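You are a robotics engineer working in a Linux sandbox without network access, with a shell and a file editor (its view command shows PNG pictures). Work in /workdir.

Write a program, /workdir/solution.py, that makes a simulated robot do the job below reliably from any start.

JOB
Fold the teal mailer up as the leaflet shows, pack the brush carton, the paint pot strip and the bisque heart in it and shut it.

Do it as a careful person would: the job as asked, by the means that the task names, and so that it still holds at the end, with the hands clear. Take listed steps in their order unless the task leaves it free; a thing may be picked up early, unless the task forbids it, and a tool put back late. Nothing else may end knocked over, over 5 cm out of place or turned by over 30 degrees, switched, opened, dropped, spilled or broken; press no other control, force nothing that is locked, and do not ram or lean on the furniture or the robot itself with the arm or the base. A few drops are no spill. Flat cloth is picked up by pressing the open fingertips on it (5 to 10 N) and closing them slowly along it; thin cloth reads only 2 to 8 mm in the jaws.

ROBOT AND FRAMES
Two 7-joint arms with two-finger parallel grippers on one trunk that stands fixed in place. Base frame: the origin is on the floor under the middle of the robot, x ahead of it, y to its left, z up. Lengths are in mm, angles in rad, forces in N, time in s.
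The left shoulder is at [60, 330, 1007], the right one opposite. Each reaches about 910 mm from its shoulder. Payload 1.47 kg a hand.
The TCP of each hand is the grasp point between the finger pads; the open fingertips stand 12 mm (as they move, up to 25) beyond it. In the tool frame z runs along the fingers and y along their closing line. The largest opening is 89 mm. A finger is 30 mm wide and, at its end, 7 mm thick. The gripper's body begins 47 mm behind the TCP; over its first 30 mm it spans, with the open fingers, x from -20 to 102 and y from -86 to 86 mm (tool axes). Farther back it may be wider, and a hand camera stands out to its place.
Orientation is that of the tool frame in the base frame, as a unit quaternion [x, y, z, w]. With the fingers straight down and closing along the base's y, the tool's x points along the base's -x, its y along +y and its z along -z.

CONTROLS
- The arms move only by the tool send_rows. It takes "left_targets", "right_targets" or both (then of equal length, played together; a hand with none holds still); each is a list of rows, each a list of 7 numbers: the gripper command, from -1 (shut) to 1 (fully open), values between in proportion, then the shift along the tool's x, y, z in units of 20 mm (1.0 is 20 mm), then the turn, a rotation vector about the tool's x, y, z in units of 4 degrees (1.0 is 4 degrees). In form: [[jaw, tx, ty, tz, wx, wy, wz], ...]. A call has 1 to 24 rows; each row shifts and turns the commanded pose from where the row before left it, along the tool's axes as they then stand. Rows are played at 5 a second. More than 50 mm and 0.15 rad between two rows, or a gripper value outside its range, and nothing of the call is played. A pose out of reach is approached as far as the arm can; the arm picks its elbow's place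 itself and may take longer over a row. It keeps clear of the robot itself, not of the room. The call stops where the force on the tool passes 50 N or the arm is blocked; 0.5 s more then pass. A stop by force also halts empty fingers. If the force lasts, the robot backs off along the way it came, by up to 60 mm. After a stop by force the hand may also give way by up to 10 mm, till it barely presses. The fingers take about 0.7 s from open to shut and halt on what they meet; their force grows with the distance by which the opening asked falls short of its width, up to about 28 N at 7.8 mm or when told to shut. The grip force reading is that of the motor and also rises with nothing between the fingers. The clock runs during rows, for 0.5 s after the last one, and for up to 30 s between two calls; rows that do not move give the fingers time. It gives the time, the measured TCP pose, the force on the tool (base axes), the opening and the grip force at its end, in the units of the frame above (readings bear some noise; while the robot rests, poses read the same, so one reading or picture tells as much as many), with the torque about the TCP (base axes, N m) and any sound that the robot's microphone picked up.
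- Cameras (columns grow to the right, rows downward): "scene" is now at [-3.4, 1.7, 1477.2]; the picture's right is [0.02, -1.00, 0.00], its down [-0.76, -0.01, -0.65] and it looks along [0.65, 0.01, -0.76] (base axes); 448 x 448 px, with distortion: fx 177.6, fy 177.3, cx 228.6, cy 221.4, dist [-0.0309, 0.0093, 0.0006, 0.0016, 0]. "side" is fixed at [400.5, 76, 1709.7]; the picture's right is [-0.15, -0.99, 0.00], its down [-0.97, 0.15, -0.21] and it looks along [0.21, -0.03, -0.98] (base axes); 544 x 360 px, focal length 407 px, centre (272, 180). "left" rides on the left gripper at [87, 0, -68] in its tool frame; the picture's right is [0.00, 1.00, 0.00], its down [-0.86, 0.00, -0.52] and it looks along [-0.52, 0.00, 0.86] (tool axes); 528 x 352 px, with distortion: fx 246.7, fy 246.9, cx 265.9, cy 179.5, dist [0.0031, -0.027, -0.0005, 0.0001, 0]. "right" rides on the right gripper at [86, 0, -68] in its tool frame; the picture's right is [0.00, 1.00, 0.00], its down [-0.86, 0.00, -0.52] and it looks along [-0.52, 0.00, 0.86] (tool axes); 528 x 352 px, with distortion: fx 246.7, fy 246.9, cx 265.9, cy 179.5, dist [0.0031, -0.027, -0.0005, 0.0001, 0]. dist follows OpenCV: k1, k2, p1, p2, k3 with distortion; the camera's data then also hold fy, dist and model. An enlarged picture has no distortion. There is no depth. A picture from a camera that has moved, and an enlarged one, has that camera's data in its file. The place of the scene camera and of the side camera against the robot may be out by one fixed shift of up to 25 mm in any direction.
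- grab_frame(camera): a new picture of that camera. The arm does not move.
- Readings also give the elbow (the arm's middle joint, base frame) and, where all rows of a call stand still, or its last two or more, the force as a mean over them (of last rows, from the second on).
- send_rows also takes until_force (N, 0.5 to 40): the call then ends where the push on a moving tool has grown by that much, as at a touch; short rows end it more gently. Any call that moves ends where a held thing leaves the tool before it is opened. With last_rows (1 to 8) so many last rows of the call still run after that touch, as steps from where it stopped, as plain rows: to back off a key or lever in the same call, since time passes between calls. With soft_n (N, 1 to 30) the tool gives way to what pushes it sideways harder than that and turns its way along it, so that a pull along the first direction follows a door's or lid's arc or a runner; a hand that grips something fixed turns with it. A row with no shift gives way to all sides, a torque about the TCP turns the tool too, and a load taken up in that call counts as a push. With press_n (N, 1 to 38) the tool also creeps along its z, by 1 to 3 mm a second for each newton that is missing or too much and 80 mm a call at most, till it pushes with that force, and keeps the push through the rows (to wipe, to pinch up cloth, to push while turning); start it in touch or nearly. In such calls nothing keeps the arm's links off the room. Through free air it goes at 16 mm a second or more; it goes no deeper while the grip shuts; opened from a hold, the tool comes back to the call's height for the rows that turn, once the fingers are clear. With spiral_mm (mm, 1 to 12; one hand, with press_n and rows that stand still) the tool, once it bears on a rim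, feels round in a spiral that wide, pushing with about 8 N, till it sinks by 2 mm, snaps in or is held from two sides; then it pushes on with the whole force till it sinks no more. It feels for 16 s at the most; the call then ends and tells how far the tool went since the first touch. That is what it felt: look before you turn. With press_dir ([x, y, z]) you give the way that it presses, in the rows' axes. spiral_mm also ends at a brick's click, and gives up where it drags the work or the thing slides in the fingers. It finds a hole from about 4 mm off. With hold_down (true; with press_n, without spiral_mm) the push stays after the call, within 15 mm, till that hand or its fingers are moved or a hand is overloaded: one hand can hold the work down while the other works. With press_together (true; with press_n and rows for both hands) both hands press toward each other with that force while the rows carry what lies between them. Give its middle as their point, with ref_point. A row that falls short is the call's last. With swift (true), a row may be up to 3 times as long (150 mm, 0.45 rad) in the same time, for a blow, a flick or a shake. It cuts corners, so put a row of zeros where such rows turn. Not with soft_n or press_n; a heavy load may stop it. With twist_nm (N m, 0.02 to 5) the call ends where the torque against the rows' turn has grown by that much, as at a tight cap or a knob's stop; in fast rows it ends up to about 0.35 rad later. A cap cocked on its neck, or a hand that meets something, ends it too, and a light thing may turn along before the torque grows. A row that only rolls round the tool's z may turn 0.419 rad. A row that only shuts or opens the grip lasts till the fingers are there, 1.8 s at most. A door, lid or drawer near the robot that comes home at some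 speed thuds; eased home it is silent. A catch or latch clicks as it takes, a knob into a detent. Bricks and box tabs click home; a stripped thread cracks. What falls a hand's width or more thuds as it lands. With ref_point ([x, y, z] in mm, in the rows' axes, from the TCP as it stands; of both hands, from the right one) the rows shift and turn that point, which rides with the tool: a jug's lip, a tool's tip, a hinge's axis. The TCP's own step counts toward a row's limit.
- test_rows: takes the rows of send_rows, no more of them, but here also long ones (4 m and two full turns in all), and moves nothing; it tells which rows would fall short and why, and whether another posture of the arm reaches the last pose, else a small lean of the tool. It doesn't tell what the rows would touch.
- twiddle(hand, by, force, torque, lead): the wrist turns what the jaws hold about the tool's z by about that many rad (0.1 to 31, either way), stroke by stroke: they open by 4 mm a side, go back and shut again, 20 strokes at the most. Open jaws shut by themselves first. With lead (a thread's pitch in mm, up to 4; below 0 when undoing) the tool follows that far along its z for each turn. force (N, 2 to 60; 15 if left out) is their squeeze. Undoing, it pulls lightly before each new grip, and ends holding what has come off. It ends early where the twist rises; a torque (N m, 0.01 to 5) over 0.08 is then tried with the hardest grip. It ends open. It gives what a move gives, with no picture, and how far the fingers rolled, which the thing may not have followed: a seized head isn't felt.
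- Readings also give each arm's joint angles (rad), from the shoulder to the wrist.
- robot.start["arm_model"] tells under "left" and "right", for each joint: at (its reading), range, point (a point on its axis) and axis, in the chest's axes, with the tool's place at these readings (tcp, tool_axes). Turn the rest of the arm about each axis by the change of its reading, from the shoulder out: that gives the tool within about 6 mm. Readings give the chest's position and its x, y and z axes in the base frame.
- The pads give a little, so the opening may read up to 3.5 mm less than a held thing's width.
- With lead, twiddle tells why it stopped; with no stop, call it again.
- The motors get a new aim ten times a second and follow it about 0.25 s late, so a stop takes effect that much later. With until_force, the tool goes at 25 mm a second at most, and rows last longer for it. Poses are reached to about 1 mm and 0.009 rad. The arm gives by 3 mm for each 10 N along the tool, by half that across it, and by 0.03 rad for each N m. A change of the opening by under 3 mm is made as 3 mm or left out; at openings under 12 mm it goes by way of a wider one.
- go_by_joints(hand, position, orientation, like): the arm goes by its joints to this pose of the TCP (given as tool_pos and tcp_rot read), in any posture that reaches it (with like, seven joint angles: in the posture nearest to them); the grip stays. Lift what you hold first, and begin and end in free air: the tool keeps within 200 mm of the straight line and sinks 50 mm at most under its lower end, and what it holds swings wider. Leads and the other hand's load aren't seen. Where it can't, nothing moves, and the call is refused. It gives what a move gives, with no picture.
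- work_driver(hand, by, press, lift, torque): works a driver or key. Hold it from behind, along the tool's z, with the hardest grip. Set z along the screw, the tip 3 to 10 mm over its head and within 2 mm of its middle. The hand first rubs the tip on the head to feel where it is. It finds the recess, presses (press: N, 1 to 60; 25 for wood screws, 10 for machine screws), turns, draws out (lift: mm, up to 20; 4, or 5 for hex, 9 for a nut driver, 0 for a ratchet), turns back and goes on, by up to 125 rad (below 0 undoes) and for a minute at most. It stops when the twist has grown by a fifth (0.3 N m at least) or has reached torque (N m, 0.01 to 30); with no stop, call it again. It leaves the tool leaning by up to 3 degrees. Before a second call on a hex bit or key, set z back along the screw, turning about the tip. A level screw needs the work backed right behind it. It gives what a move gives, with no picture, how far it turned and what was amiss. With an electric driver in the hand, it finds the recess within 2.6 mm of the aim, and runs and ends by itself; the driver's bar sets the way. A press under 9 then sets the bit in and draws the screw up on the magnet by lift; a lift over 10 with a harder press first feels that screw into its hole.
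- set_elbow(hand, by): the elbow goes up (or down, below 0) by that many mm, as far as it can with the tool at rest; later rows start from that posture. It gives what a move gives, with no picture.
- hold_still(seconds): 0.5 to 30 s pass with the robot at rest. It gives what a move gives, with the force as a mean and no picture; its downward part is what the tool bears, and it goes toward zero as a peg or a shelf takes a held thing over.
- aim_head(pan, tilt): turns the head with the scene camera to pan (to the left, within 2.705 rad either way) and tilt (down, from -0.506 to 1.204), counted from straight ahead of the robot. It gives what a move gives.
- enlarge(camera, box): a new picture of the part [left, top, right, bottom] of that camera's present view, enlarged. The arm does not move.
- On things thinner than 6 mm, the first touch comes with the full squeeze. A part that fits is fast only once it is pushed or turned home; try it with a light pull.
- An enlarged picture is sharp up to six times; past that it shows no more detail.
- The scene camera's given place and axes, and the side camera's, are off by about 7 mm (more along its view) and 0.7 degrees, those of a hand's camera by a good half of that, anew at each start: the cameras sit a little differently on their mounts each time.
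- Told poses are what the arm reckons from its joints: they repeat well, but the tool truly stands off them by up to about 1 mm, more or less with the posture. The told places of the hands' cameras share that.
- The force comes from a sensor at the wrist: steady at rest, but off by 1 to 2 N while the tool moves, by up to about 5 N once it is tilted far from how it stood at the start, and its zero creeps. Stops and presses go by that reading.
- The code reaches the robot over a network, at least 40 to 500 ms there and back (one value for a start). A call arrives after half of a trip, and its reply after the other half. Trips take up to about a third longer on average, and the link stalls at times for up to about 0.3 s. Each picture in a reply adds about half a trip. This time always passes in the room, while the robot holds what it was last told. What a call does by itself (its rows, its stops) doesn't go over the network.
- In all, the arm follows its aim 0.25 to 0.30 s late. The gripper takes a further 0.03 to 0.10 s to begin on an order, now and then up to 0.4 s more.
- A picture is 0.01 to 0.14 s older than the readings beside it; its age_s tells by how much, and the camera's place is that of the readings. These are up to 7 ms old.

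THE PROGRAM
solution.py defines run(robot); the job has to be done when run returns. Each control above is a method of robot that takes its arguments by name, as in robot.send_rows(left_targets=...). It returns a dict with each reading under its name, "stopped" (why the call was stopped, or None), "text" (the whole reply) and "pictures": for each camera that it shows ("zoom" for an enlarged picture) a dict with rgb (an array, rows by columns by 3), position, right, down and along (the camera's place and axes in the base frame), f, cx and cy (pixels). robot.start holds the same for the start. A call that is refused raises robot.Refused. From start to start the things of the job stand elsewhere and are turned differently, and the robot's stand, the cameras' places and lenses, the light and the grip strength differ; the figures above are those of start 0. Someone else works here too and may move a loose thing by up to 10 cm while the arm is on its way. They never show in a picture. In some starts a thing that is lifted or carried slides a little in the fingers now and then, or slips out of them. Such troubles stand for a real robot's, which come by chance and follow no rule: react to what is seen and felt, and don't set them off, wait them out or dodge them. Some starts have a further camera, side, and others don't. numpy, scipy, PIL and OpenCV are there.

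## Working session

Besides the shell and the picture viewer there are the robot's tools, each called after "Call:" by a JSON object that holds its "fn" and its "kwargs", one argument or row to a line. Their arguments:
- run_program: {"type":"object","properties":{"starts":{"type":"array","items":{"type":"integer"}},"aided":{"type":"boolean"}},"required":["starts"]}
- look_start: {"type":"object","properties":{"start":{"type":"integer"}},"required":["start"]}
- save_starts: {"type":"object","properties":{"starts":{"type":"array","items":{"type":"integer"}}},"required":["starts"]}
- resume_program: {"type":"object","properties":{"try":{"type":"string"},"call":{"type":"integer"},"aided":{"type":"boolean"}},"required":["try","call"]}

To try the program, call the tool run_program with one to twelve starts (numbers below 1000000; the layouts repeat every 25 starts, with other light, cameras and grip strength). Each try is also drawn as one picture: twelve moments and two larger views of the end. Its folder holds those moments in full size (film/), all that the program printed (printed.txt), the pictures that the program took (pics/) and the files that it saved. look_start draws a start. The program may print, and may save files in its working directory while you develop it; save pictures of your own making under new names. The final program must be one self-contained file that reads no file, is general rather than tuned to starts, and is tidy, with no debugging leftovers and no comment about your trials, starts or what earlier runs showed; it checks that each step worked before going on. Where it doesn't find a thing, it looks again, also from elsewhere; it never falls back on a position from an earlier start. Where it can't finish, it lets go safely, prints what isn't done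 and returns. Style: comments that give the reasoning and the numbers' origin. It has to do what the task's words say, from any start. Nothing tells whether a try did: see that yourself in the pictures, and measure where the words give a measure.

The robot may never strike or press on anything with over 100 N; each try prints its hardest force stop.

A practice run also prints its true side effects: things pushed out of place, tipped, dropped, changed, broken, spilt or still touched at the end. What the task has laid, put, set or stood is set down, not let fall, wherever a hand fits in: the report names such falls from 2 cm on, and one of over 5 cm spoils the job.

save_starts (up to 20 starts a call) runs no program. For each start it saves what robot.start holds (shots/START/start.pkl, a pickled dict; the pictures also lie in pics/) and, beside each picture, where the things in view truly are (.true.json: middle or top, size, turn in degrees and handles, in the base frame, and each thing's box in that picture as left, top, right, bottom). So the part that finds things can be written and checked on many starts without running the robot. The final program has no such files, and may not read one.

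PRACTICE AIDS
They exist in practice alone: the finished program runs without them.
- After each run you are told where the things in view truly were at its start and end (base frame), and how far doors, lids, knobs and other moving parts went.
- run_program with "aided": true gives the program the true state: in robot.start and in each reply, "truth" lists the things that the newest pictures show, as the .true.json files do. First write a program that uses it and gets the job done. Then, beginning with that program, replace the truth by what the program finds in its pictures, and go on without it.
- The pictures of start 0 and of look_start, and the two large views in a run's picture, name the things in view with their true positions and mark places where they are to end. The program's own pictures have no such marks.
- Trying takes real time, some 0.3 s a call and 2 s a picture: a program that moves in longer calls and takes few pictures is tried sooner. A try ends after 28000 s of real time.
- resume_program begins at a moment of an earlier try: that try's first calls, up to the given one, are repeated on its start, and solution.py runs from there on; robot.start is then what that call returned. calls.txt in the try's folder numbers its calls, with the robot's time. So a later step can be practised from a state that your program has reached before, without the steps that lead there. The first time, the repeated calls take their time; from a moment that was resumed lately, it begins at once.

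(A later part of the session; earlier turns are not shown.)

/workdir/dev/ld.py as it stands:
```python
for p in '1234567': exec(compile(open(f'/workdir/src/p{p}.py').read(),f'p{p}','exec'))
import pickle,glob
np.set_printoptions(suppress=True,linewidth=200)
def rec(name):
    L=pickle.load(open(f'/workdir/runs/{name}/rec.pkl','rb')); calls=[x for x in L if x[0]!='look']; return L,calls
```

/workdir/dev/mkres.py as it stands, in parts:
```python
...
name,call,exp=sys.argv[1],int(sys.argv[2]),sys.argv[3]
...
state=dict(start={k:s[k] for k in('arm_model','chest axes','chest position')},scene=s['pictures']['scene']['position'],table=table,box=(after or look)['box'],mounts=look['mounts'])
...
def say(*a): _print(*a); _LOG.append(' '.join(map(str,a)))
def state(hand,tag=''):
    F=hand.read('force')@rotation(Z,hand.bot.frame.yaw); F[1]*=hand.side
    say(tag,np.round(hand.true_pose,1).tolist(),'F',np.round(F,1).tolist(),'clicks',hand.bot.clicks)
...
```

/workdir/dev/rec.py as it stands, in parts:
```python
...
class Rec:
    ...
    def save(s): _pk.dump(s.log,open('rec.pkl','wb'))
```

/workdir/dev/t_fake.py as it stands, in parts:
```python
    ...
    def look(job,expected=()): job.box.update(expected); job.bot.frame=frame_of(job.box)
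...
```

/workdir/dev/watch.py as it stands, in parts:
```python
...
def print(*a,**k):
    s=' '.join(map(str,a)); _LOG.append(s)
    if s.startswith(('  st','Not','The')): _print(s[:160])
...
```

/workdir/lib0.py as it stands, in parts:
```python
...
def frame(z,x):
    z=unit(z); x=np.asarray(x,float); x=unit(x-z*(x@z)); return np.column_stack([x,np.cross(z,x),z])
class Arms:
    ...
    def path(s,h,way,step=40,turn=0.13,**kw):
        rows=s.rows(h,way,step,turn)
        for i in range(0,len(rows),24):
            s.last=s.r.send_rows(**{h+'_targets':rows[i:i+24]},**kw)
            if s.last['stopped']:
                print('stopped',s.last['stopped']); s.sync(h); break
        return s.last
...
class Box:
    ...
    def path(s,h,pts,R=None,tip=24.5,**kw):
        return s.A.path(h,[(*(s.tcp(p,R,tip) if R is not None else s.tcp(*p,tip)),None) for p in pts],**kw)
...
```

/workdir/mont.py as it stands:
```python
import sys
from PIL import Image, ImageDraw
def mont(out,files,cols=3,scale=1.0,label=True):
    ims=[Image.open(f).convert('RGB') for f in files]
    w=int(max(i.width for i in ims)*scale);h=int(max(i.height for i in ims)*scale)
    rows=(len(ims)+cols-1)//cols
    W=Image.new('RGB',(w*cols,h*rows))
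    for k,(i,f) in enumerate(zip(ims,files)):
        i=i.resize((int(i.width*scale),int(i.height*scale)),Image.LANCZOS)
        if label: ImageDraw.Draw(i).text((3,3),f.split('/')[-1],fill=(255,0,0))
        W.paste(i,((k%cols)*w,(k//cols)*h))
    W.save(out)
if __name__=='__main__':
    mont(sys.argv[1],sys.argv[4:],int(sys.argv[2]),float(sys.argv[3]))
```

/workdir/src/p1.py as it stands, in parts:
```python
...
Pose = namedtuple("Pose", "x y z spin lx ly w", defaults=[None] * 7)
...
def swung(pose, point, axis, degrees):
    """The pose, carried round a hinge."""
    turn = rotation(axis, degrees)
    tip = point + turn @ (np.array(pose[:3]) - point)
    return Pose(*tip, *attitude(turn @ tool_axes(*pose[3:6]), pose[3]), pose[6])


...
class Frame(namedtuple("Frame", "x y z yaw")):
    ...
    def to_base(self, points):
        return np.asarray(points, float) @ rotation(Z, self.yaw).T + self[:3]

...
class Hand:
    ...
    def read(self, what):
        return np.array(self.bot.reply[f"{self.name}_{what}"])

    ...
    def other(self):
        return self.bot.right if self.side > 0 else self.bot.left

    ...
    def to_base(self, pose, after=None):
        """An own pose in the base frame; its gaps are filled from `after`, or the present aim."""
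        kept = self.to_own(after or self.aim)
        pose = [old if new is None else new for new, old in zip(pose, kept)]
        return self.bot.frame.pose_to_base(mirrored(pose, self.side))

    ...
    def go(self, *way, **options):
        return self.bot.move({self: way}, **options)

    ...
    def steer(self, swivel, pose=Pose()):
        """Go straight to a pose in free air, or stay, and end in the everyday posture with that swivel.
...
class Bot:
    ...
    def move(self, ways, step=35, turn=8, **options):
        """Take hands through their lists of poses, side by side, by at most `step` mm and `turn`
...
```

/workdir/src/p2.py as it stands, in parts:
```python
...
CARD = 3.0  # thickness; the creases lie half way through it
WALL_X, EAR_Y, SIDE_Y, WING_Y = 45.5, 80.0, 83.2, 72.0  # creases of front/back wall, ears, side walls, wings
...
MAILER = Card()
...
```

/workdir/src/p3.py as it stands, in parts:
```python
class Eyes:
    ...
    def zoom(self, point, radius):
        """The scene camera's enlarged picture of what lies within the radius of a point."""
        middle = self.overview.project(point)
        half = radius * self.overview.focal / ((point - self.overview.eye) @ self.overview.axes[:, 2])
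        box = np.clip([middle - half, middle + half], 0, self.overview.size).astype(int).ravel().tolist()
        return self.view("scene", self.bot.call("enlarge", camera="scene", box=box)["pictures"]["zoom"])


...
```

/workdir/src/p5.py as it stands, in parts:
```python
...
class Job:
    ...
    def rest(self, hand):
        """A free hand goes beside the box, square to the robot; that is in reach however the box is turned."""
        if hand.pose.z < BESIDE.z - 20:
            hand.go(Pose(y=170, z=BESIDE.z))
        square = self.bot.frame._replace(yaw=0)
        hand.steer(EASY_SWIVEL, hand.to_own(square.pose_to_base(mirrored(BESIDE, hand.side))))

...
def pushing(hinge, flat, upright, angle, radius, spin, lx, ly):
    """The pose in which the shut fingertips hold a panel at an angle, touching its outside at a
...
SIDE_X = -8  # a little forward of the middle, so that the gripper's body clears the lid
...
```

Call:
{"fn": "run_program", "kwargs": {
  "starts": [214],
  "aided": true
}}

```text
start 214: the program ran to its end; ended at 950 s after 597 calls; force stops 0; side effects: none; picture: runs/067_start214/film.png
truly, at the start (base frame, mm): teal mailer middle [601.0, 33.0, 751.0], turned -65.0 degrees; brush carton middle [701.0, -282.0, 758.0], turned -93.0 degrees; teal mailer inside top [605.0, 35.0, 753.0], turned -65.0 degrees; paint pot strip middle [633.0, 297.0, 758.0], turned 5.0 degrees; bisque heart middle [573.0, -199.0, 758.0], turned 149.0 degrees; teal mailer left inner wall middle [529.0, 192.0, 751.0], turned to -0.0 degrees (shut 90.0, open 0.0); teal mailer left wall top middle [541.0, 164.0, 751.0], turned to -0.0 degrees (shut 90.0, open 0.0); teal mailer left outer wall middle [555.0, 135.0, 751.0], turned to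 -0.0 degrees (shut 90.0, open 0.0); teal mailer right front ear middle [577.0, -87.0, 751.0], turned to -0.0 degrees (shut 90.0, open 0.0); teal mailer left front ear middle [494.0, 93.0, 751.0], turned to -0.0 degrees (shut 90.0, open 0.0); teal mailer left back ear middle [626.0, 154.0, 751.0], turned to 0.0 degrees (shut 90.0, open 0.0); teal mailer right inner wall middle [674.0, -126.0, 751.0], turned to -0.0 degrees (shut 90.0, open 0.0); teal mailer right wall top middle [661.0, -98.0, 751.0], turned to -0.0 degrees (shut 90.0, open 0.0); teal mailer right outer wall middle [648.0, -69.0, 751.0], turned to -0.0 degrees (shut 90.0, open 0.0); teal mailer front wall middle [534.0, 2.0, 751.0], turned to 0.0 degrees (shut 90.0, open 0.0); teal mailer left lid wing middle [696.0, 178.0, 751.0], turned to 0.0 degrees (shut 90.0, open 0.0)
truly, at the end (base frame, mm): teal mailer middle [576.0, 135.0, 751.0], turned -90.0 degrees; brush carton middle [563.0, 133.0, 761.0], turned -89.0 degrees; teal mailer inside top [580.0, 135.0, 753.0], turned -90.0 degrees; paint pot strip middle [599.0, 134.0, 761.0], turned 89.0 degrees; bisque heart middle [581.0, 133.0, 777.0], turned 180.0 degrees; teal mailer left wall top middle [576.0, 215.0, 809.0], turned to 90.2 degrees (shut 90.0, open 0.0); teal mailer right wall top middle [576.0, 55.0, 808.0], turned to 92.0 degrees (shut 90.0, open 0.0); teal mailer left outer wall middle [576.0, 218.0, 780.0], turned to 89.5 degrees (shut 90.0, open 0.0); teal mailer right outer wall middle [576.0, 51.0, 780.0], turned to 89.5 degrees (shut 90.0, open 0.0); teal mailer left front ear middle [549.0, 215.0, 779.0], turned to 89.4 degrees (shut 90.0, open 0.0); teal mailer left inner wall middle [576.0, 211.0, 781.0], turned to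 89.1 degrees (shut 90.0, open 0.0); teal mailer right front ear middle [549.0, 55.0, 779.0], turned to 89.3 degrees (shut 90.0, open 0.0); teal mailer left lid wing middle [577.0, 205.0, 786.0], turned to 94.5 degrees (shut 90.0, open 0.0); teal mailer right inner wall middle [576.0, 58.0, 781.0], turned to 87.3 degrees (shut 90.0, open 0.0); teal mailer left back ear middle [601.0, 215.0, 778.0], turned to 89.4 degrees (shut 90.0, open 0.0); teal mailer right lid wing middle [578.0, 62.0, 786.0], turned to 89.1 degrees (shut 90.0, open 0.0)
truly, parts that move: teal mailer left inner wall turns from 90 (shut) to 0 (open) degrees: -0 at the start, -0 to 109.5 on the way, 89.1 at the end; teal mailer left wall top turns from 90 (shut) to 0 (open) degrees: -0 at the start, -0 to 98.6 on the way, 90.2 at the end; teal mailer left outer wall turns from 90 (shut) to 0 (open) degrees: -0 at the start, -0.8 to 90.6 on the way, 89.5 at the end; teal mailer right front ear turns from 90 (shut) to 0 (open) degrees: -0 at the start, -6.8 to 167.6 on the way, 89.3 at the end; teal mailer left front ear turns from 90 (shut) to 0 (open) degrees: -0 at the start, -6.8 to 168.6 on the way, 89.4 at the end; teal mailer left back ear turns from 90 (shut) to 0 (open) degrees: 0 at the start, -29.3 to 172 on the way, 89.4 at the end; teal mailer right inner wall turns from 90 (shut) to 0 (open) degrees: -0 at the start, -0 to 110.1 on the way, 87.3 at the end; teal mailer right wall top turns from 90 (shut) to 0 (open) degrees: -0 at the start, -0 to 92 on the way, 92 at the end
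The mailer is folded, packed and shut.
```

```bash
cd /workdir && cat runs/067_start214/log.txt | cut -c1-220; ls runs/066_start214/pics | grep zoom.png; sed -n 245,330p runs/066_start214/calls.txt | awk '{printf "%s:%s:%s ", $1,$2,substr($4,1,4)}'; cat dev/mkres.py; cat dev/rec.py
```

```text
find the mailer and the things
    [21 t=32] (600,33,24.7) err(-1.7,1.1,-0.3) mf [0.15, 0.17, 0.01]
    table 749.3 430 368 -324 {'brush': [700.0, -281.0, 87.0], 'paint': [632.0, 296.0, 4.0], 'bisqu': [572.0, -198.0, 150.0]}
make room for the work
    [21] fetch paint pot strip left Grip(turn=90, lean=12) move_on_table [484.0, -264.0, 749.0, 0.0] z 33
lift the back wall
    [46 t=96] (601,33,24.7) err(-1.3,0.6,-0.3) mf ([0.13], 2.2)
    [52] STOP stopped in row 3 (left hand): the held thing left the tool; the commanded pose is now the measured one
    [56 t=115] (526,67,10.1) err(-0.6,-0.1,0.1) mf ([0.21], 2.0)
    [65 t=124] (527,66,10.1) err(-0.0,-0.6,0.1) mf ([0.38], 2.2)
    [75 t=138] (488,88,0.7) err(-0.2,0.2,-0.3) mf ([0.31], 2.1)
    [98 t=186] (483,89,0.8) err(-1.0,0.1,-0.2) B=69/69 rw=9/0 ri=-9 mf ([1.76], 2.8)
fold the back wall up
    [109 t=211] (481,88,0.5) err(-1.4,0.3,-0.5) B=85 lbe=-12/-13 mf ([0.2], 2.8)
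lift the front wall
    [128 t=243] (483,88,2.1) err(-0.2,0.1,0.1) F=49/49 B=85/85 lbe=-15/-13 rbe=-11 mf ([0.2], 1.8)
fold the front wall up
    [145 t=272] (486,86,3.2) err(-0.4,-0.7,0.2) F=81/80 B=85 lbe=-14/-13 rbe=-14 mf ([0.15], 2.1)
fold the left front ear in
    [160 t=291] (567,91,20.1) err(-0.7,0.1,0.1) F=90/90 B=83/82 lbe=-14 rbe=-14/-13 mf ([0.22], 2.1)
    [172 t=308] (568,91,19.9) err(-0.2,-0.3,-0.1) F=90/90 B=81/80 lfe=99/94 lbe=-13/-13 rbe=-14/-13 mf ([0.14], 2.0)
fold the left back ear in
    [186 t=328] (568,89,20.0) err(-0.6,-1.5,-0.0) F=90/90 B=85/84 lfe=99/94 lbe=96/95 rbe=-14/-13 mf ([0.29], 1.8)
fold the right front ear in
    [200 t=344] (568,91,20.3) err(-0.9,-0.2,0.3) F=81 B=84 lfe=99/94 lbe=96/95 rbe=-14 mf ([0.3], 2.1)
    [215 t=370] (568,171,-42.4) err(-0.7,-2.5,0.6) F=91/90 B=79/79 lfe=99/94 lbe=96/95 rbe=-14/-13 mf ([0.33], 2.0)
    [230 t=390] (568,170,-42.3) err(-0.2,-1.5,0.7) F=90/90 B=80/79 lfe=99/94 lbe=96/95 rfe=104/94 rbe=-12/-13 mf ([0.45], 1.8)
fold the right back ear in
    [244 t=411] (568,171,-42.5) err(-0.5,-1.7,0.5) F=91/90 B=85/83 lfe=99/94 lbe=96/95 rfe=104/94 rbe=102/95 mf ([0.65], 2.0)
roll the right wall over
    [284 t=471] (568,171,-42.6) err(-1.9,-1.6,0.4) F=91/90 B=88/88 lfe=99/94 lbe=96/95 rfe=90/89 rbe=90 rw=93 rt=90 ri=90/91 mf ([0.56], 1.6)
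roll the left wall over
    [292 t=482] (572,93,21.1) err(-0.6,-0.3,1.1) F=90/90 B=91/89 lfe=99/94 lbe=96/95 rfe=90/89 rbe=90 rw=93 rt=90/88 ri=90/91 mf ([0.59], 1.1)
    [301 t=495] (572,93,20.3) err(0.8,0.5,0.3) F=90 B=90 lfe=99/94 lbe=96/95 rfe=90/89 rbe=90 rw=93/90 rt=90/88 ri=90/91 mf ([0.35], 1.3)
    [315 t=512] (567,91,20.4) err(-0.4,0.6,0.4) F=90/90 B=89/89 lfe=99/94 lbe=96 rfe=90/89 rbe=90/89 rw=93/90 rt=90/88 ri=90/91 mf ([0.49], 1.0)
    [350 t=565] (568,91,20.4) err(-0.3,0.0,0.4) F=90/90 B=89/89 lfe=90/90 lbe=90 lw=90 lt=90 li=90/89 rfe=90/89 rbe=90/89 rw=93/90 rt=90/88 ri=90/91 mf ([0.58], 1.1)
pack the brush carton
    [356 t=571] (571,126,-0.2) err(-0.5,-0.3,-0.2) F=90/90 B=89/89 lfe=90/90 lbe=90 lw=90 lt=90 li=90/89 rfe=90/89 rbe=90/89 rw=93/90 rt=90/88 ri=90/91 mf ([0.58], 0.4)
    [370 t=586] (572,125,-0.2) err(0.5,-0.7,-0.2) F=90 B=91 lfe=90/90 lbe=90 lw=90/90 lt=90/90 li=90/89 rfe=90/89 rbe=90 rw=93/90 rt=90/88 ri=90/91 mf ([0.52], 0.9)
    [370] fetch brush carton right Grip(turn=0, lean=0) move_on_table [556.0, -48.0, 749.0, 90.0] z 30
    [394 t=619] (572,125,-0.2) err(0.6,-0.7,-0.2) F=89 B=91 lfe=90/90 lbe=90 lw=90/90 lt=90/90 li=90/89 rfe=90/89 rbe=90 rw=93/90 rt=90/88 ri=90/91 mf ([0.54], 0.7)
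    [397 t=619] (572,125,-0.2) err(0.6,-0.7,-0.2) F=89 B=91 lfe=90/90 lbe=90 lw=90/90 lt=90/90 li=90/89 rfe=90/89 rbe=90 rw=93/90 rt=90/88 ri=90/91 mf ([0.55], 0.8)
    [397] fetch brush carton right Grip(turn=90, lean=12) put_in_box [546.0, -35.0, 749.0, 90.0] z 33
    [409 t=636] (571,125,-0.2) err(0.2,-1.3,-0.2) F=89/90 B=91/89 lfe=90 lbe=90 lw=90 lt=90 li=90/89 rfe=90/89 rbe=90/89 rw=93/90 rt=90/88 ri=90/91 mf ([0.33], 0.4)
pack the paint pot strip
    [423 t=657] (572,126,-0.1) err(1.1,-0.3,-0.1) F=90 B=91 lfe=90/90 lbe=90 lw=90/90 lt=90/90 li=90/89 rfe=90/89 rbe=90 rw=93/90 rt=90/88 ri=90/91 mf ([0.86], 0.7)
    [423] fetch paint pot strip right Grip(turn=90, lean=12) put_in_box [547.0, -34.0, 749.0, 90.0] z 33
    [436 t=678] (572,125,-0.3) err(0.7,-0.9,-0.3) F=90/90 B=91/89 lfe=90 lbe=90 lw=90 lt=90 li=90/89 rfe=90/89 rbe=90/89 rw=93/90 rt=90/88 ri=90/91 mf ([0.97], 0.7)
pack the bisque heart
    [450 t=699] (575,126,-0.1) err(1.0,-0.9,-0.1) F=90 B=91 lfe=90/89 lbe=90 lw=90/90 lt=90/90 li=90/89 rfe=90/89 rbe=90 rw=93/90 rt=90/88 ri=90/91 mf ([0.83], 0.7)
    [450] fetch bisque heart right Grip(turn=0, lean=12) put_in_box [550.0, -34.0, 749.0, 180.0] z 33
    [462 t=717] (575,126,-0.3) err(0.5,-1.4,-0.3) F=90/90 B=91/89 lfe=90 lbe=90 lw=90 lt=90 li=90/89 rfe=90/89 rbe=90/89 rw=93/90 rt=90/88 ri=90/91 mf ([1.14], 0.9)
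fold the left wing in
    [476 t=738] (575,126,-0.1) err(0.9,-1.1,-0.1) F=90 B=91 lfe=90/89 lbe=90 lw=90/90 lt=90/90 li=90/89 rfe=90/89 rbe=90 rw=93/90 rt=90/88 ri=90/91 mf ([0.78], 0.8)
    [501 t=772] (574,128,0.5) err(0.3,-0.9,0.5) F=90 B=92 lfe=90/89 lbe=90/89 lw=90/90 lt=90/90 li=90/89 lwg=97/95 rfe=90/89 rbe=90 rw=93/90 rt=90/88 ri=90/91 mf ([1.2], 1.3)
fold the right wing and the tuck flap in
    [504 t=772] (574,128,0.5) err(0.2,-1.0,0.5) F=91 B=92 L=-7 lfe=90/89 lbe=90/89 lw=90/90 lt=90/90 li=90/89 lwg=97/95 rfe=90/89 rbe=90 rw=93/90 rt=90/88 ri=90/91 mf ([1.2], 0.6)
    [539 t=829] (572,133,0.7) err(0.3,-1.1,-0.3) F=91 B=92 T=55 lfe=90/89 lbe=90/89 lw=90/90 lt=90/90 li=90/89 lwg=97/95 rfe=90/89 rbe=90 rw=93/90 rt=90/88 ri=90/92 rwg=105/104 mf ([1.25], 1.3)
shut the lid
    [560 t=870] (574,133,1.0) err(0.4,-0.4,0.0) F=90 B=93 T=55 lfe=90/90 lbe=90/90 lw=90/90 lt=90/90 li=90/89 lwg=97/94 rfe=90/89 rbe=90 rw=93/90 rt=90/88 ri=90/92 rwg=88/84 mf ([1.59], 1.0)
    [597 t=950] (575,134,0.4) err(-0.6,-0.8,0.4) F=89 B=93 L=96 T=88 lfe=90/89 lbe=90/89 lw=90/90 lt=90/90 li=90/89 lwg=97/94 rfe=90/89 rbe=90 rw=93/90 rt=90/92 ri=90/87 rwg=88/89 mf ([0.51], 0.8)
The mailer is folded, packed and shut.
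018_zoom.png
019_zoom.png
055_zoom.png
068_zoom.png
078_zoom.png
090_zoom.png
120_zoom.png
133_zoom.png
155_zoom.png
174_zoom.png
190_zoom.png
204_zoom.png
219_zoom.png
234_zoom.png
251_zoom.png
267_zoom.png
282_zoom.png
324_zoom.png
336_zoom.png
349_zoom.png
384_zoom.png
395_zoom.png
409_zoom.png
443_zoom.png
455_zoom.png
468_zoom.png
503_zoom.png
245:432.7:enla 246:432.9:grab 247:433.0:grab 248:436.2:send 249:437.5:go_b 250:438.8:go_b 251:440.1:go_b 252:441.4:go_b 253:442.2:send 254:443.1:send 255:445.9:send 256:447.2:send 257:449.0:send 258:451.0:send 259:453.2:send 260:457.1:send 261:459.9:send 262:461.6:send 263:463.0:send 264:465.0:send 265:466.5:send 266:468.3:send 267:469.3:send 268:470.6:send 269:471.4:send 270:472.5:hold 271:474.3:send 272:476.0:send 273:477.0:send 274:478.0:send 275:479.0:send 276:482.1:send 277:482.9:send 278:484.5:send 279:485.8:go_b 280:487.1:go_b 281:488.5:go_b 282:489.9:go_b 283:491.0:go_b 284:491.8:send 285:491.9:enla 286:492.0:grab 287:492.1:grab 288:496.6:send 289:497.9:send 290:499.4:send 291:501.2:send 292:502.8:send 293:507.1:go_b 294:508.1:go_b 295:509.2:send 296:509.2:enla 297:509.4:grab 298:509.5:grab 299:514.4:send 300:519.2:go_b 301:520.7:send 302:521.5:send 303:522.8:send 304:525.0:send 305:526.2:go_b 306:527.1:send 307:527.9:send 308:528.7:send 309:528.8:enla 310:528.9:grab 311:529.1:grab 312:531.4:send 313:532.3:send 314:535.1:send 315:536.4:send 316:537.2:send 317:539.9:send 318:541.3:send 319:542.5:send 320:544.5:send 321:546.5:send 322:548.0:send 323:549.4:send 324:550.5:send 325:551.7:send 326:552.6:send 327:553.6:hold 328:555.5:send 329:557.2:send 330:558.2:send """mkres.py RUN CALL exp.py : solution.py that resumes with a rebuilt Job and runs exp(job)"""
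import sys,base64,zlib
exec(open('/workdir/dev/ld.py').read())
name,call,exp=sys.argv[1],int(sys.argv[2]),sys.argv[3]
L,C=rec(name); n=0; table=None; look=None; after=None
for k,a,r in L:
    if k=='look':
        if n<=call: look=a
        elif after is None: after=a
    else: n+=1
s=C[0][2]
class Play:
    class Refused(Exception): pass
    start=s; i=0
    def __getattr__(self,k):
        def g(**a):
            Play.i+=1; assert C[Play.i][0]==k,(k,Play.i,C[Play.i][0]); return C[Play.i][2]
        return g
j=Job(Play()); j.survey(); table=dict(vars(j.table),frame=tuple(j.table.frame))
state=dict(start={k:s[k] for k in('arm_model','chest axes','chest position')},scene=s['pictures']['scene']['position'],table=table,box=(after or look)['box'],mounts=look['mounts'])
rd=next(C[i][2] for i in range(call,0,-1) if 'left_tool_pos' in C[i][2]); state['read']={k:v for k,v in rd.items() if k!='pictures'}
blob=base64.b64encode(zlib.compress(pickle.dumps(state))).decode()
out=''.join(open(f'/workdir/src/p{p}.py').read() for p in '1234567')+open('/workdir/dev/rec.py').read()+open('/workdir/dev/watch.py').read()
out+=f'''
import base64,zlib
_S=_pk.loads(zlib.decompress(base64.b64decode("{blob}")))
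def say(*a): _print(*a); _LOG.append(' '.join(map(str,a)))
def state(hand,tag=''):
    F=hand.read('force')@rotation(Z,hand.bot.frame.yaw); F[1]*=hand.side
    say(tag,np.round(hand.true_pose,1).tolist(),'F',np.round(F,1).tolist(),'clicks',hand.bot.clicks)
def truth(job,*names):
    T={{}}
    for c in('scene','left','right'): T.update({{t['name']:t for t in job.bot.call('grab_frame',camera=c).get('truth',[])}})
    say('   truth',{{n:round(T['teal mailer '+TN[n]]['now']) for n in names if 'teal mailer '+TN[n] in T}})
def run(robot):
    robot=Rec(robot)
    robot.start={{**_S['read'],**robot.start,**_S['start'],'pictures':{{'scene':{{'position':_S['scene']}}}}}}
    job=Job(robot); job.box=dict(_S['box']); job.eyes.mounts=_S['mounts']
    job.table=Table.__new__(Table); vars(job.table).update(_S['table']); job.table.frame=Frame(*job.table.frame)
    job.bot.frame=frame_of(job.box); job.eyes.overview=job.eyes.grab('scene')
    for h in job.hands:
        roll=np.degrees(h.read('joint angles')[6])+330
        h.aim=Pose(spin=roll if h.side>0 else 360-roll,w=h.width); h.sync()
    try: exp(job)
    finally: open('log.txt','w').write('\\n'.join(_LOG)+'\\n'); robot.save()
'''+open(exp).read()
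open('/workdir/solution.py','w').write(out); compile(out,'s','exec'); print('ok',len(out))

import pickle as _pk, time as _tm
class Rec:
    """dev: records every reply that holds a picture"""
    def __init__(s,r): s.r=r; s.start=r.start; s.Refused=r.Refused; s.log=[('start',{},r.start)]; s.n=0
    def __getattr__(s,k):
        f=getattr(s.r,k)
        def g(**a):
            r=f(**a); s.n+=1; s.log.append((k,a,r)); return r
        return g
    def save(s): _pk.dump(s.log,open('rec.pkl','wb'))
```

```bash
cd /workdir && cat dev/mont.py 2>/dev/null | head -20; ls dev | tr '\n' ' '; sed -n 225,247p runs/066_start214/calls.txt | awk '{printf "%s:%s:%s ", $1,$2,substr($4,1,4)}'; python3 - <<'E'
from PIL import Image
P='/workdir/runs/066_start214/pics/'
fs=['282_zoom','283_left','284_right','324_zoom','325_left','326_right']
W=Image.new('RGB',(1500,900))
for i,f in enumerate(fs):
    im=Image.open(P+f+'.png').convert('RGB'); im.thumbnail((500,450)); W.paste(im,((i%3)*500,(i//3)*450))
W.save('/tmp/m.png')
E
```

```text
armpos.py cache.py calls.py collect_ft.py contacts.pkl contacts.py e1.py e2.py e3.py ed.py fake.py fitarm.py fitarm2.py ld.py leant.py mkreplay.py mkres.py old_survey_solution.py rec.py replay.py rolls.py run_survey.py summ.py t121.py t78.py t81.py t81b.py t81c.py t81d.py t_fake.py t_find.py t_ft.py t_ft2.py t_ft3.py t_grip.py t_heart.py t_hold.py t_items.py t_jump.py t_lid.py t_lv.py t_map.py t_moved.py t_right.py t_start.py t_tab.py t_weak.py watch.py wrist.py 225:401.1:send 226:402.3:send 227:406.2:send 228:408.8:hold 229:410.4:send 230:411.4:send 231:411.5:enla 232:411.6:grab 233:411.8:grab 234:414.4:send 235:416.1:send 236:418.1:send 237:420.0:send 238:422.8:send 239:424.8:send 240:426.3:send 241:427.3:hold 242:428.2:send 243:430.2:send 244:432.6:send 245:432.7:enla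 246:432.9:grab 247:433.0:grab 
```

View /tmp/m.png

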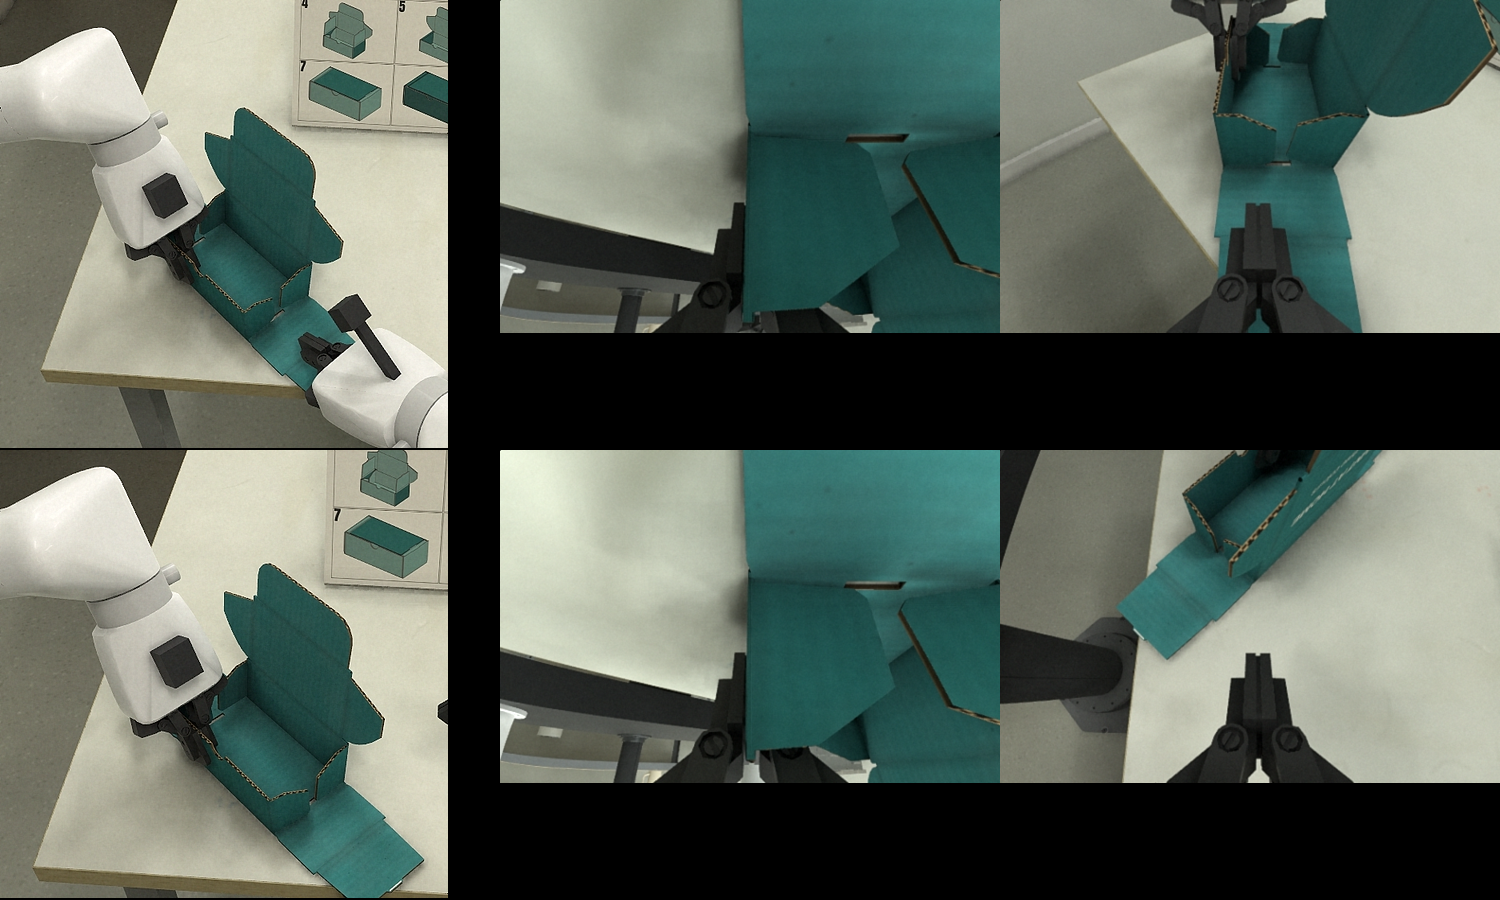

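```bash
cd /workdir && cat > /tmp/exp.py <<'E'
def pic(job,tag):
    job.eyes.zoom(job.bot.frame.to_base([0,-60,30]),200)
    r=job.bot.call('grab_frame',camera='right'); job.bot.call('grab_frame',camera='left')
    T={t['name']:t for t in r.get('truth',[])}
    say(tag,[(n[12:],np.round(t['centre']).tolist()) for n,t in T.items() if n in('teal mailer','teal mailer right inner wall')])
    state(job.left,' L'); state(job.right,' R'); say('  grip',job.left.width,job.left.read('gripper_force'))
def exp(job):
    job.left.holds=MAILER; job.left.aim=job.left.aim._replace(w=0)
    job.look(); say(_LOG[-1])
    hand=job.right
    job.rest(hand)
    hand.steer(35)
    hand.go(Pose(SIDE_X, 215, 100, 180, 0, 45, 0))
    def under(angle, radius, lean):
        return pushing(np.array([SIDE_X, SIDE_Y, CARD / 2]), Y, Z, angle, radius, 180, 0, lean)
    holder, held = hand.other, hand.other.pose
    hand.go(Pose(y=225, z=30, ly=52)); pic(job,'before')
    holder.go(swung(held, SIDE_Y * Y, -X, 14), step=5, turn=3); pic(job,'tipped')
    hand.go(Pose(y=176, z=18), step=15); pic(job,'under')
    hand.bot.move({holder: [held], hand: [under(25, 100, 52)]}, step=5, turn=2); pic(job,'down')
E
python3 dev/mkres.py 067_start214 244 /tmp/exp.py
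```

```text
ok 285795
```

Call:
{"fn": "resume_program", "kwargs": {
  "try": "runs/066_start214",
  "call": 244,
  "aided": true
}}

```text
start 214: the program ran to its end; ended at 454 s after 28 calls; force stops 0; side effects: kit box front is still touched; picture: runs/068_start214/film.png
truly, at the start (base frame, mm): teal mailer middle [601.0, 33.0, 751.0], turned -65.0 degrees; brush carton middle [701.0, -282.0, 758.0], turned -93.0 degrees; teal mailer inside top [605.0, 35.0, 753.0], turned -65.0 degrees; paint pot strip middle [633.0, 297.0, 758.0], turned 5.0 degrees; bisque heart middle [573.0, -199.0, 758.0], turned 149.0 degrees; teal mailer left inner wall middle [529.0, 192.0, 751.0], turned to -0.0 degrees (shut 90.0, open 0.0); teal mailer left wall top middle [541.0, 164.0, 751.0], turned to -0.0 degrees (shut 90.0, open 0.0); teal mailer left outer wall middle [555.0, 135.0, 751.0], turned to -0.0 degrees (shut 90.0, open 0.0); teal mailer right front ear middle [577.0, -87.0, 751.0], turned to -0.0 degrees (shut 90.0, open 0.0); teal mailer left front ear middle [494.0, 93.0, 751.0], turned to -0.0 degrees (shut 90.0, open 0.0); teal mailer left back ear middle [626.0, 154.0, 751.0], turned to 0.0 degrees (shut 90.0, open 0.0); teal mailer right inner wall middle [674.0, -126.0, 751.0], turned to -0.0 degrees (shut 90.0, open 0.0); teal mailer right wall top middle [661.0, -98.0, 751.0], turned to -0.0 degrees (shut 90.0, open 0.0); teal mailer right outer wall middle [648.0, -69.0, 751.0], turned to -0.0 degrees (shut 90.0, open 0.0); teal mailer front wall middle [534.0, 2.0, 751.0], turned to 0.0 degrees (shut 90.0, open 0.0); teal mailer left lid wing middle [696.0, 178.0, 751.0], turned to 0.0 degrees (shut 90.0, open 0.0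)
truly, at the end (base frame, mm): teal mailer middle [573.0, 173.0, 752.0], turned -133.0 degrees; brush carton middle [701.0, -282.0, 758.0], turned -93.0 degrees; teal mailer inside top [576.0, 170.0, 753.0], turned -133.0 degrees; paint pot strip middle [485.0, -267.0, 758.0], turned 0.0 degrees; bisque heart middle [573.0, -199.0, 758.0], turned 149.0 degrees; teal mailer front wall middle [539.0, 204.0, 780.0], turned to 89.8 degrees (shut 90.0, open 0.0); teal mailer left front ear middle [606.0, 248.0, 778.0], turned to 96.3 degrees (shut 90.0, open 0.0); teal mailer right inner wall middle [454.0, 45.0, 754.0], turned to 0.6 degrees (shut 90.0, open 0.0); teal mailer right wall top middle [475.0, 67.0, 753.0], turned to 0.7 degrees (shut 90.0, open 0.0); teal mailer left back ear middle [649.0, 210.0, 781.0], turned to 94.5 degrees (shut 90.0, open 0.0); teal mailer left outer wall middle [649.0, 255.0, 752.0], turned to 0.9 degrees (shut 90.0, open 0.0); teal mailer right outer wall middle [497.0, 91.0, 752.0], turned to 1.0 degrees (shut 90.0, open 0.0); teal mailer back wall middle [610.0, 139.0, 780.0], turned to 80.7 degrees (shut 90.0, open 0.0); teal mailer right front ear middle [500.0, 133.0, 778.0], turned to 93.1 degrees (shut 90.0, open 0.0); teal mailer left wall top middle [670.0, 279.0, 752.0], turned to 1.1 degrees (shut 90.0, open 0.0); teal mailer lid middle [619.0, 131.0, 851.0], turned to -1.0 degrees (shut 90.0, open 0.0)
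truly, parts that move: teal mailer left inner wall turns from 90 (shut) to 0 (open) degrees: -0 at the start, -0 to -0 on the way, -0 at the end; teal mailer left wall top turns from 90 (shut) to 0 (open) degrees: -0 at the start, -0 to 1.3 on the way, 1.1 at the end; teal mailer left outer wall turns from 90 (shut) to 0 (open) degrees: -0 at the start, -0 to 2.8 on the way, 0.9 at the end; teal mailer right front ear turns from 90 (shut) to 0 (open) degrees: -0 at the start, -6.8 to 166.1 on the way, 93.1 at the end; teal mailer left front ear turns from 90 (shut) to 0 (open) degrees: -0 at the start, -6.8 to 169.3 on the way, 96.3 at the end; teal mailer left back ear turns from 90 (shut) to 0 (open) degrees: 0 at the start, -28.5 to 172 on the way, 94.5 at the end; teal mailer right inner wall turns from 90 (shut) to 0 (open) degrees: -0 at the start, -0 to 0.6 on the way, 0.6 at the end; teal mailer right wall top turns from 90 (shut) to 0 (open) degrees: -0 at the start, -0 to 0.7 on the way, 0.7 at the end
    [4 t=433] (570,170,-41.8) err(0.2,-3.3,1.2) F=89/89 B=84/82 lfe=99/96 lbe=96/94 rfe=90/93 rbe=90/95 rw=90/0 rt=90/0 ri=90/-0 mf ([2.15], 1.2)
before [('', [572.0, 173.0, 752.0]), ('right inner wall', [453.0, 44.0, 752.0])]
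 L [-45.9, 28.6, 17.0, 448.8, 0.4, 26.9, 3.2] F [0.4, -0.0, 0.1] clicks 0
 R [-7.8, 224.7, 29.9, 179.8, 0.2, 52.0, 0.0] F [0.3, 0.3, 0.3] clicks 0
  grip 3.2 2.3
tipped [('', [575.0, 176.0, 762.0]), ('right inner wall', [457.0, 48.0, 773.0])]
 L [-45.7, 34.1, 29.8, 448.7, 0.5, 40.9, 3.2] F [1.2, -0.3, 0.3] clicks 0
 R [-7.9, 224.6, 30.0, 179.8, 0.1, 52.0, 0.0] F [0.1, 0.1, 0.5] clicks 0
  grip 3.2 3.1
under [('', [577.0, 179.0, 756.0]), ('right inner wall', [458.0, 50.0, 757.0])]
 L [-45.6, 34.4, 29.9, 448.8, 0.5, 40.9, 2.7] F [1.2, -0.4, -0.2] clicks 0
 R [-8.2, 176.5, 17.8, 179.8, 0.1, 52.0, 0.0] F [-0.1, 0.1, -0.1] clicks 0
  grip 2.7 25.4
down [('', [573.0, 173.0, 752.0]), ('right inner wall', [454.0, 45.0, 754.0])]
 L [-44.6, 29.7, 20.1, 448.9, 0.4, 28.0, 2.7] F [0.8, 1.0, 4.7] clicks 0
 R [-8.4, 182.0, 27.8, 179.8, 0.1, 52.0, 0.0] F [0.1, -0.2, -0.2] clicks 0
  grip 2.7 24.7
```

```bash
cd /workdir && sed -n '/^def fit/,$p' src/p2.py; grep -n "^def \|^class " src/p2.py
```

```text
def fit(box, views, spreads, mounts=(), grains=(8, 3, 1.2)):
    """Adjust the box's numbers named in `spreads`, and the camera mounts, till the model looks
    like the views (Gauss-Newton, coarse to fine). Each number is drawn towards its first value
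    according to its spread, so that one which no view shows stays as it is.
    Gives the standard error of each of the box's numbers."""
    # (owner, key, spread, change that moves the picture by about a millimetre)
    unknowns = [(box, key, spread, 0.4 if key == "yaw" else 1.0) for key, spread in spreads.items()]
    for mount, shift, turn in mounts:
        unknowns += [(mount, i, shift, 1.0) if i < 3 else (mount, i, turn, 0.12) for i in range(6)]
    first = np.array([owner[key] for owner, key, _, _ in unknowns])
    stiffness = np.array([spread ** -2.0 for _, _, spread, _ in unknowns])
    for grain in grains:
        for _ in range(15 if grain > 2 else 6):
            normal = np.diag(stiffness)
            pull = stiffness * (first - [owner[key] for owner, key, _, _ in unknowns])
            for sheet in (Sheet(view, box, grain) for view in views):
                slopes = {}
                for i, (owner, key, _, size) in enumerate(unknowns):
                    if owner is box or owner is sheet.view.mount:
                        value, change = owner[key], 0.6 * grain * size
                        owner[key] = value + change
                        ahead = sheet.error(box)
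                        owner[key] = value - change
                        slopes[i] = (ahead - sheet.error(box)) / (2 * change)
                        owner[key] = value
                used, slope = list(slopes), np.array(list(slopes.values()))
                normal[np.ix_(used, used)] += slope @ slope.T
                pull[used] -= slope @ sheet.error(box)
            step = np.linalg.solve(normal, pull)
            for (owner, key, _, _), change in zip(unknowns, step):
                owner[key] += change
            if all(abs(change) < 0.12 * grain * size for (*_, size), change in zip(unknowns, step)):
                break
    return dict(zip(spreads, np.sqrt(np.diag(np.linalg.inv(normal)))))


def scan(box, views, choices, grain):
    """Give the box the best of some sets of values; of equally good ones the first."""
    sheets = [Sheet(view, box, grain) for view in views]

    def cost(choice):
        guess = {**box, **choice}
        for sheet in sheets:
            sheet.cuts = MAILER.cuts_seen(guess, sheet.view.eye) if grain < 5 else sheet.cuts
        return sum((sheet.error(guess) ** 2).sum() for sheet in sheets)

    box.update(min(choices, key=cost))


def track(box, views, folded):
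    """Follow the box in new views. The creases named in `folded` may stand at any angle, since a
    step may have failed. Others change little, and those folded into the box's inside can't be seen."""
    place = dict(x=15, y=15, yaw=8)
    fit(box, views, {**place, **dict.fromkeys(folded, 20)}, grains=(8, 3))
    for name in folded:
        scan(box, views, [{name: angle} for angle in (box[name], *np.arange(0.0, 130, 6))], 2)
    seen = [name for name in list(PANELS)[1:] if name in ("front", "back", "lid") or box[name] < 30]
    fit(box, views, {**place, **dict.fromkeys(seen, 5), **dict.fromkeys(folded, 15)}, grains=(3, 1.2))


def relocate(box, views):
    """Find the box's place again within 12 cm and 30 degrees."""
    shifts = range(-120, 121, 20)
    scan(box, views, [dict(x=box["x"] + x, y=box["y"] + y, yaw=box["yaw"] + turn)
                      for x, y, turn in itertools.product(shifts, shifts, range(-30, 31, 15))], 10)


def misfit(box, views):
    """The mean gap between the model's outline and the teal near it in the views, in mm."""
    wrong = length = 0
    for sheet in (Sheet(view, box, 2) for view in views):
        drawn = sheet.draw(box)
        outline = cv2.morphologyEx(np.uint8(drawn > 0.5), cv2.MORPH_GRADIENT, np.ones((3, 3), np.uint8))
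        near = cv2.dilate(outline, np.ones((13, 13), np.uint8)) * sheet.clear
        wrong += ((np.abs(drawn - sheet.teal) > 0.6) * near).sum()
        length += (outline * sheet.clear).sum() / 2
    return 2 * wrong / length if length > 50 else np.inf


def grid(frame, x_range, y_range, cell):
    """Base-frame points on a grid in the frame's plane; rows run along its X, columns along its Y."""
    xs, ys = (np.arange(low, high + cell / 2, cell) for low, high in (x_range, y_range))
    return frame.to_base(at_height(np.stack(np.meshgrid(xs, ys, indexing="ij"), -1), 0))


def outline_of(box, frame, x_range, y_range, cell):
    """The box as seen from straight above, as a mask on grid(frame, ...)."""
    mask = np.zeros(grid(frame, x_range, y_range, cell).shape[:2], np.uint8)
    for face in MAILER.surfaces(box)[0]:
        cells = (frame.to_local(face)[:, :2] - (x_range[0], y_range[0])) / cell
        cv2.fillPoly(mask, [np.int32(cells[:, ::-1].round())], 1)
    return mask


def search_blank(views, z):
    """The flat blank's rough frame: its outline is slid and turned over a plan view of all that is teal."""
    points = grid(Frame(0, 0, z, 0), (250, 1000), (-600, 600), 6)
    votes = [(2 * teal - 1) * seen for teal, seen in (view.sample(view.teal, points) for view in views)]
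    plan = np.float32(np.sum(votes, 0) / np.maximum(np.count_nonzero(votes, axis=0), 1))
    best = (-np.inf,)
    for yaw in range(-180, 180, 10):
        inside = outline_of(flat_blank(Frame(0, 0, 0, yaw)), Frame(0, 0, 0, 0), (-282, 282), (-282, 282), 6)
        pattern = np.float32(2.0 * inside - cv2.dilate(inside, np.ones((9, 9), np.uint8)))  # with a rim that isn't teal
        score = cv2.filter2D(plan, -1, pattern / np.abs(pattern).sum(), borderType=cv2.BORDER_CONSTANT)
        best = max(best, (score.max(), *points.reshape(-1, 3)[score.argmax()], yaw))
    return Frame(*best[1:]) if best[0] > 0.45 else None
14:def blank_panels():
44:def flat_blank(frame):
49:def frame_of(box):
53:def at_height(points, z):
58:def panel_places(box):
68:class Card:
120:def balanced(rgb):
130:def teal_share(rgb):
141:class View:
192:class Sheet:
222:def fit(box, views, spreads, mounts=(), grains=(8, 3, 1.2)):
258:def scan(box, views, choices, grain):
271:def track(box, views, folded):
282:def relocate(box, views):
289:def misfit(box, views):
301:def grid(frame, x_range, y_range, cell):
307:def outline_of(box, frame, x_range, y_range, cell):
316:def search_blank(views, z):
```

```bash
cd /workdir && cat dev/ld.py; python3 - <<'E'
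exec(open('/workdir/dev/ld.py').read())
import glob,os
# how often is the holder's grip weak while it should be squeezing?
for d in sorted(glob.glob('/workdir/runs/06[57]_*')):
    n=os.path.basename(d)
    try: L,C=rec(n)
    except Exception as e: continue
    out=[]
    for i,(k,a,r) in enumerate(C):
        for s in('left','right'):
            if f'{s}_grip_width' in r and 2<r[f'{s}_grip_width']<4.5 and r[f'{s}_gripper_force']<12: out.append((i,s[0],r[f'{s}_grip_width'],r[f'{s}_gripper_force']))
    print(n,len(out),out[:3],out[-2:])
E
```

```text
for p in '1234567': exec(compile(open(f'/workdir/src/p{p}.py').read(),f'p{p}','exec'))
import pickle,glob
np.set_printoptions(suppress=True,linewidth=200)
def rec(name):
    L=pickle.load(open(f'/workdir/runs/{name}/rec.pkl','rb')); calls=[x for x in L if x[0]!='look']; return L,calls
065_start100 0 [] []
065_start102 0 [] []
065_start103 0 [] []
065_start106 20 [(164, 'r', 2.8, 11.5), (165, 'r', 2.8, 11.9), (166, 'r', 2.8, 11.8)] [(200, 'r', 2.8, 11.7), (202, 'r', 2.8, 11.6)]
065_start107 0 [] []
065_start108 0 [] []
065_start113 0 [] []
065_start116 0 [] []
065_start117 0 [] []
065_start118 0 [] []
065_start121 0 [] []
065_start122 0 [] []
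067_start214 0 [] []
```

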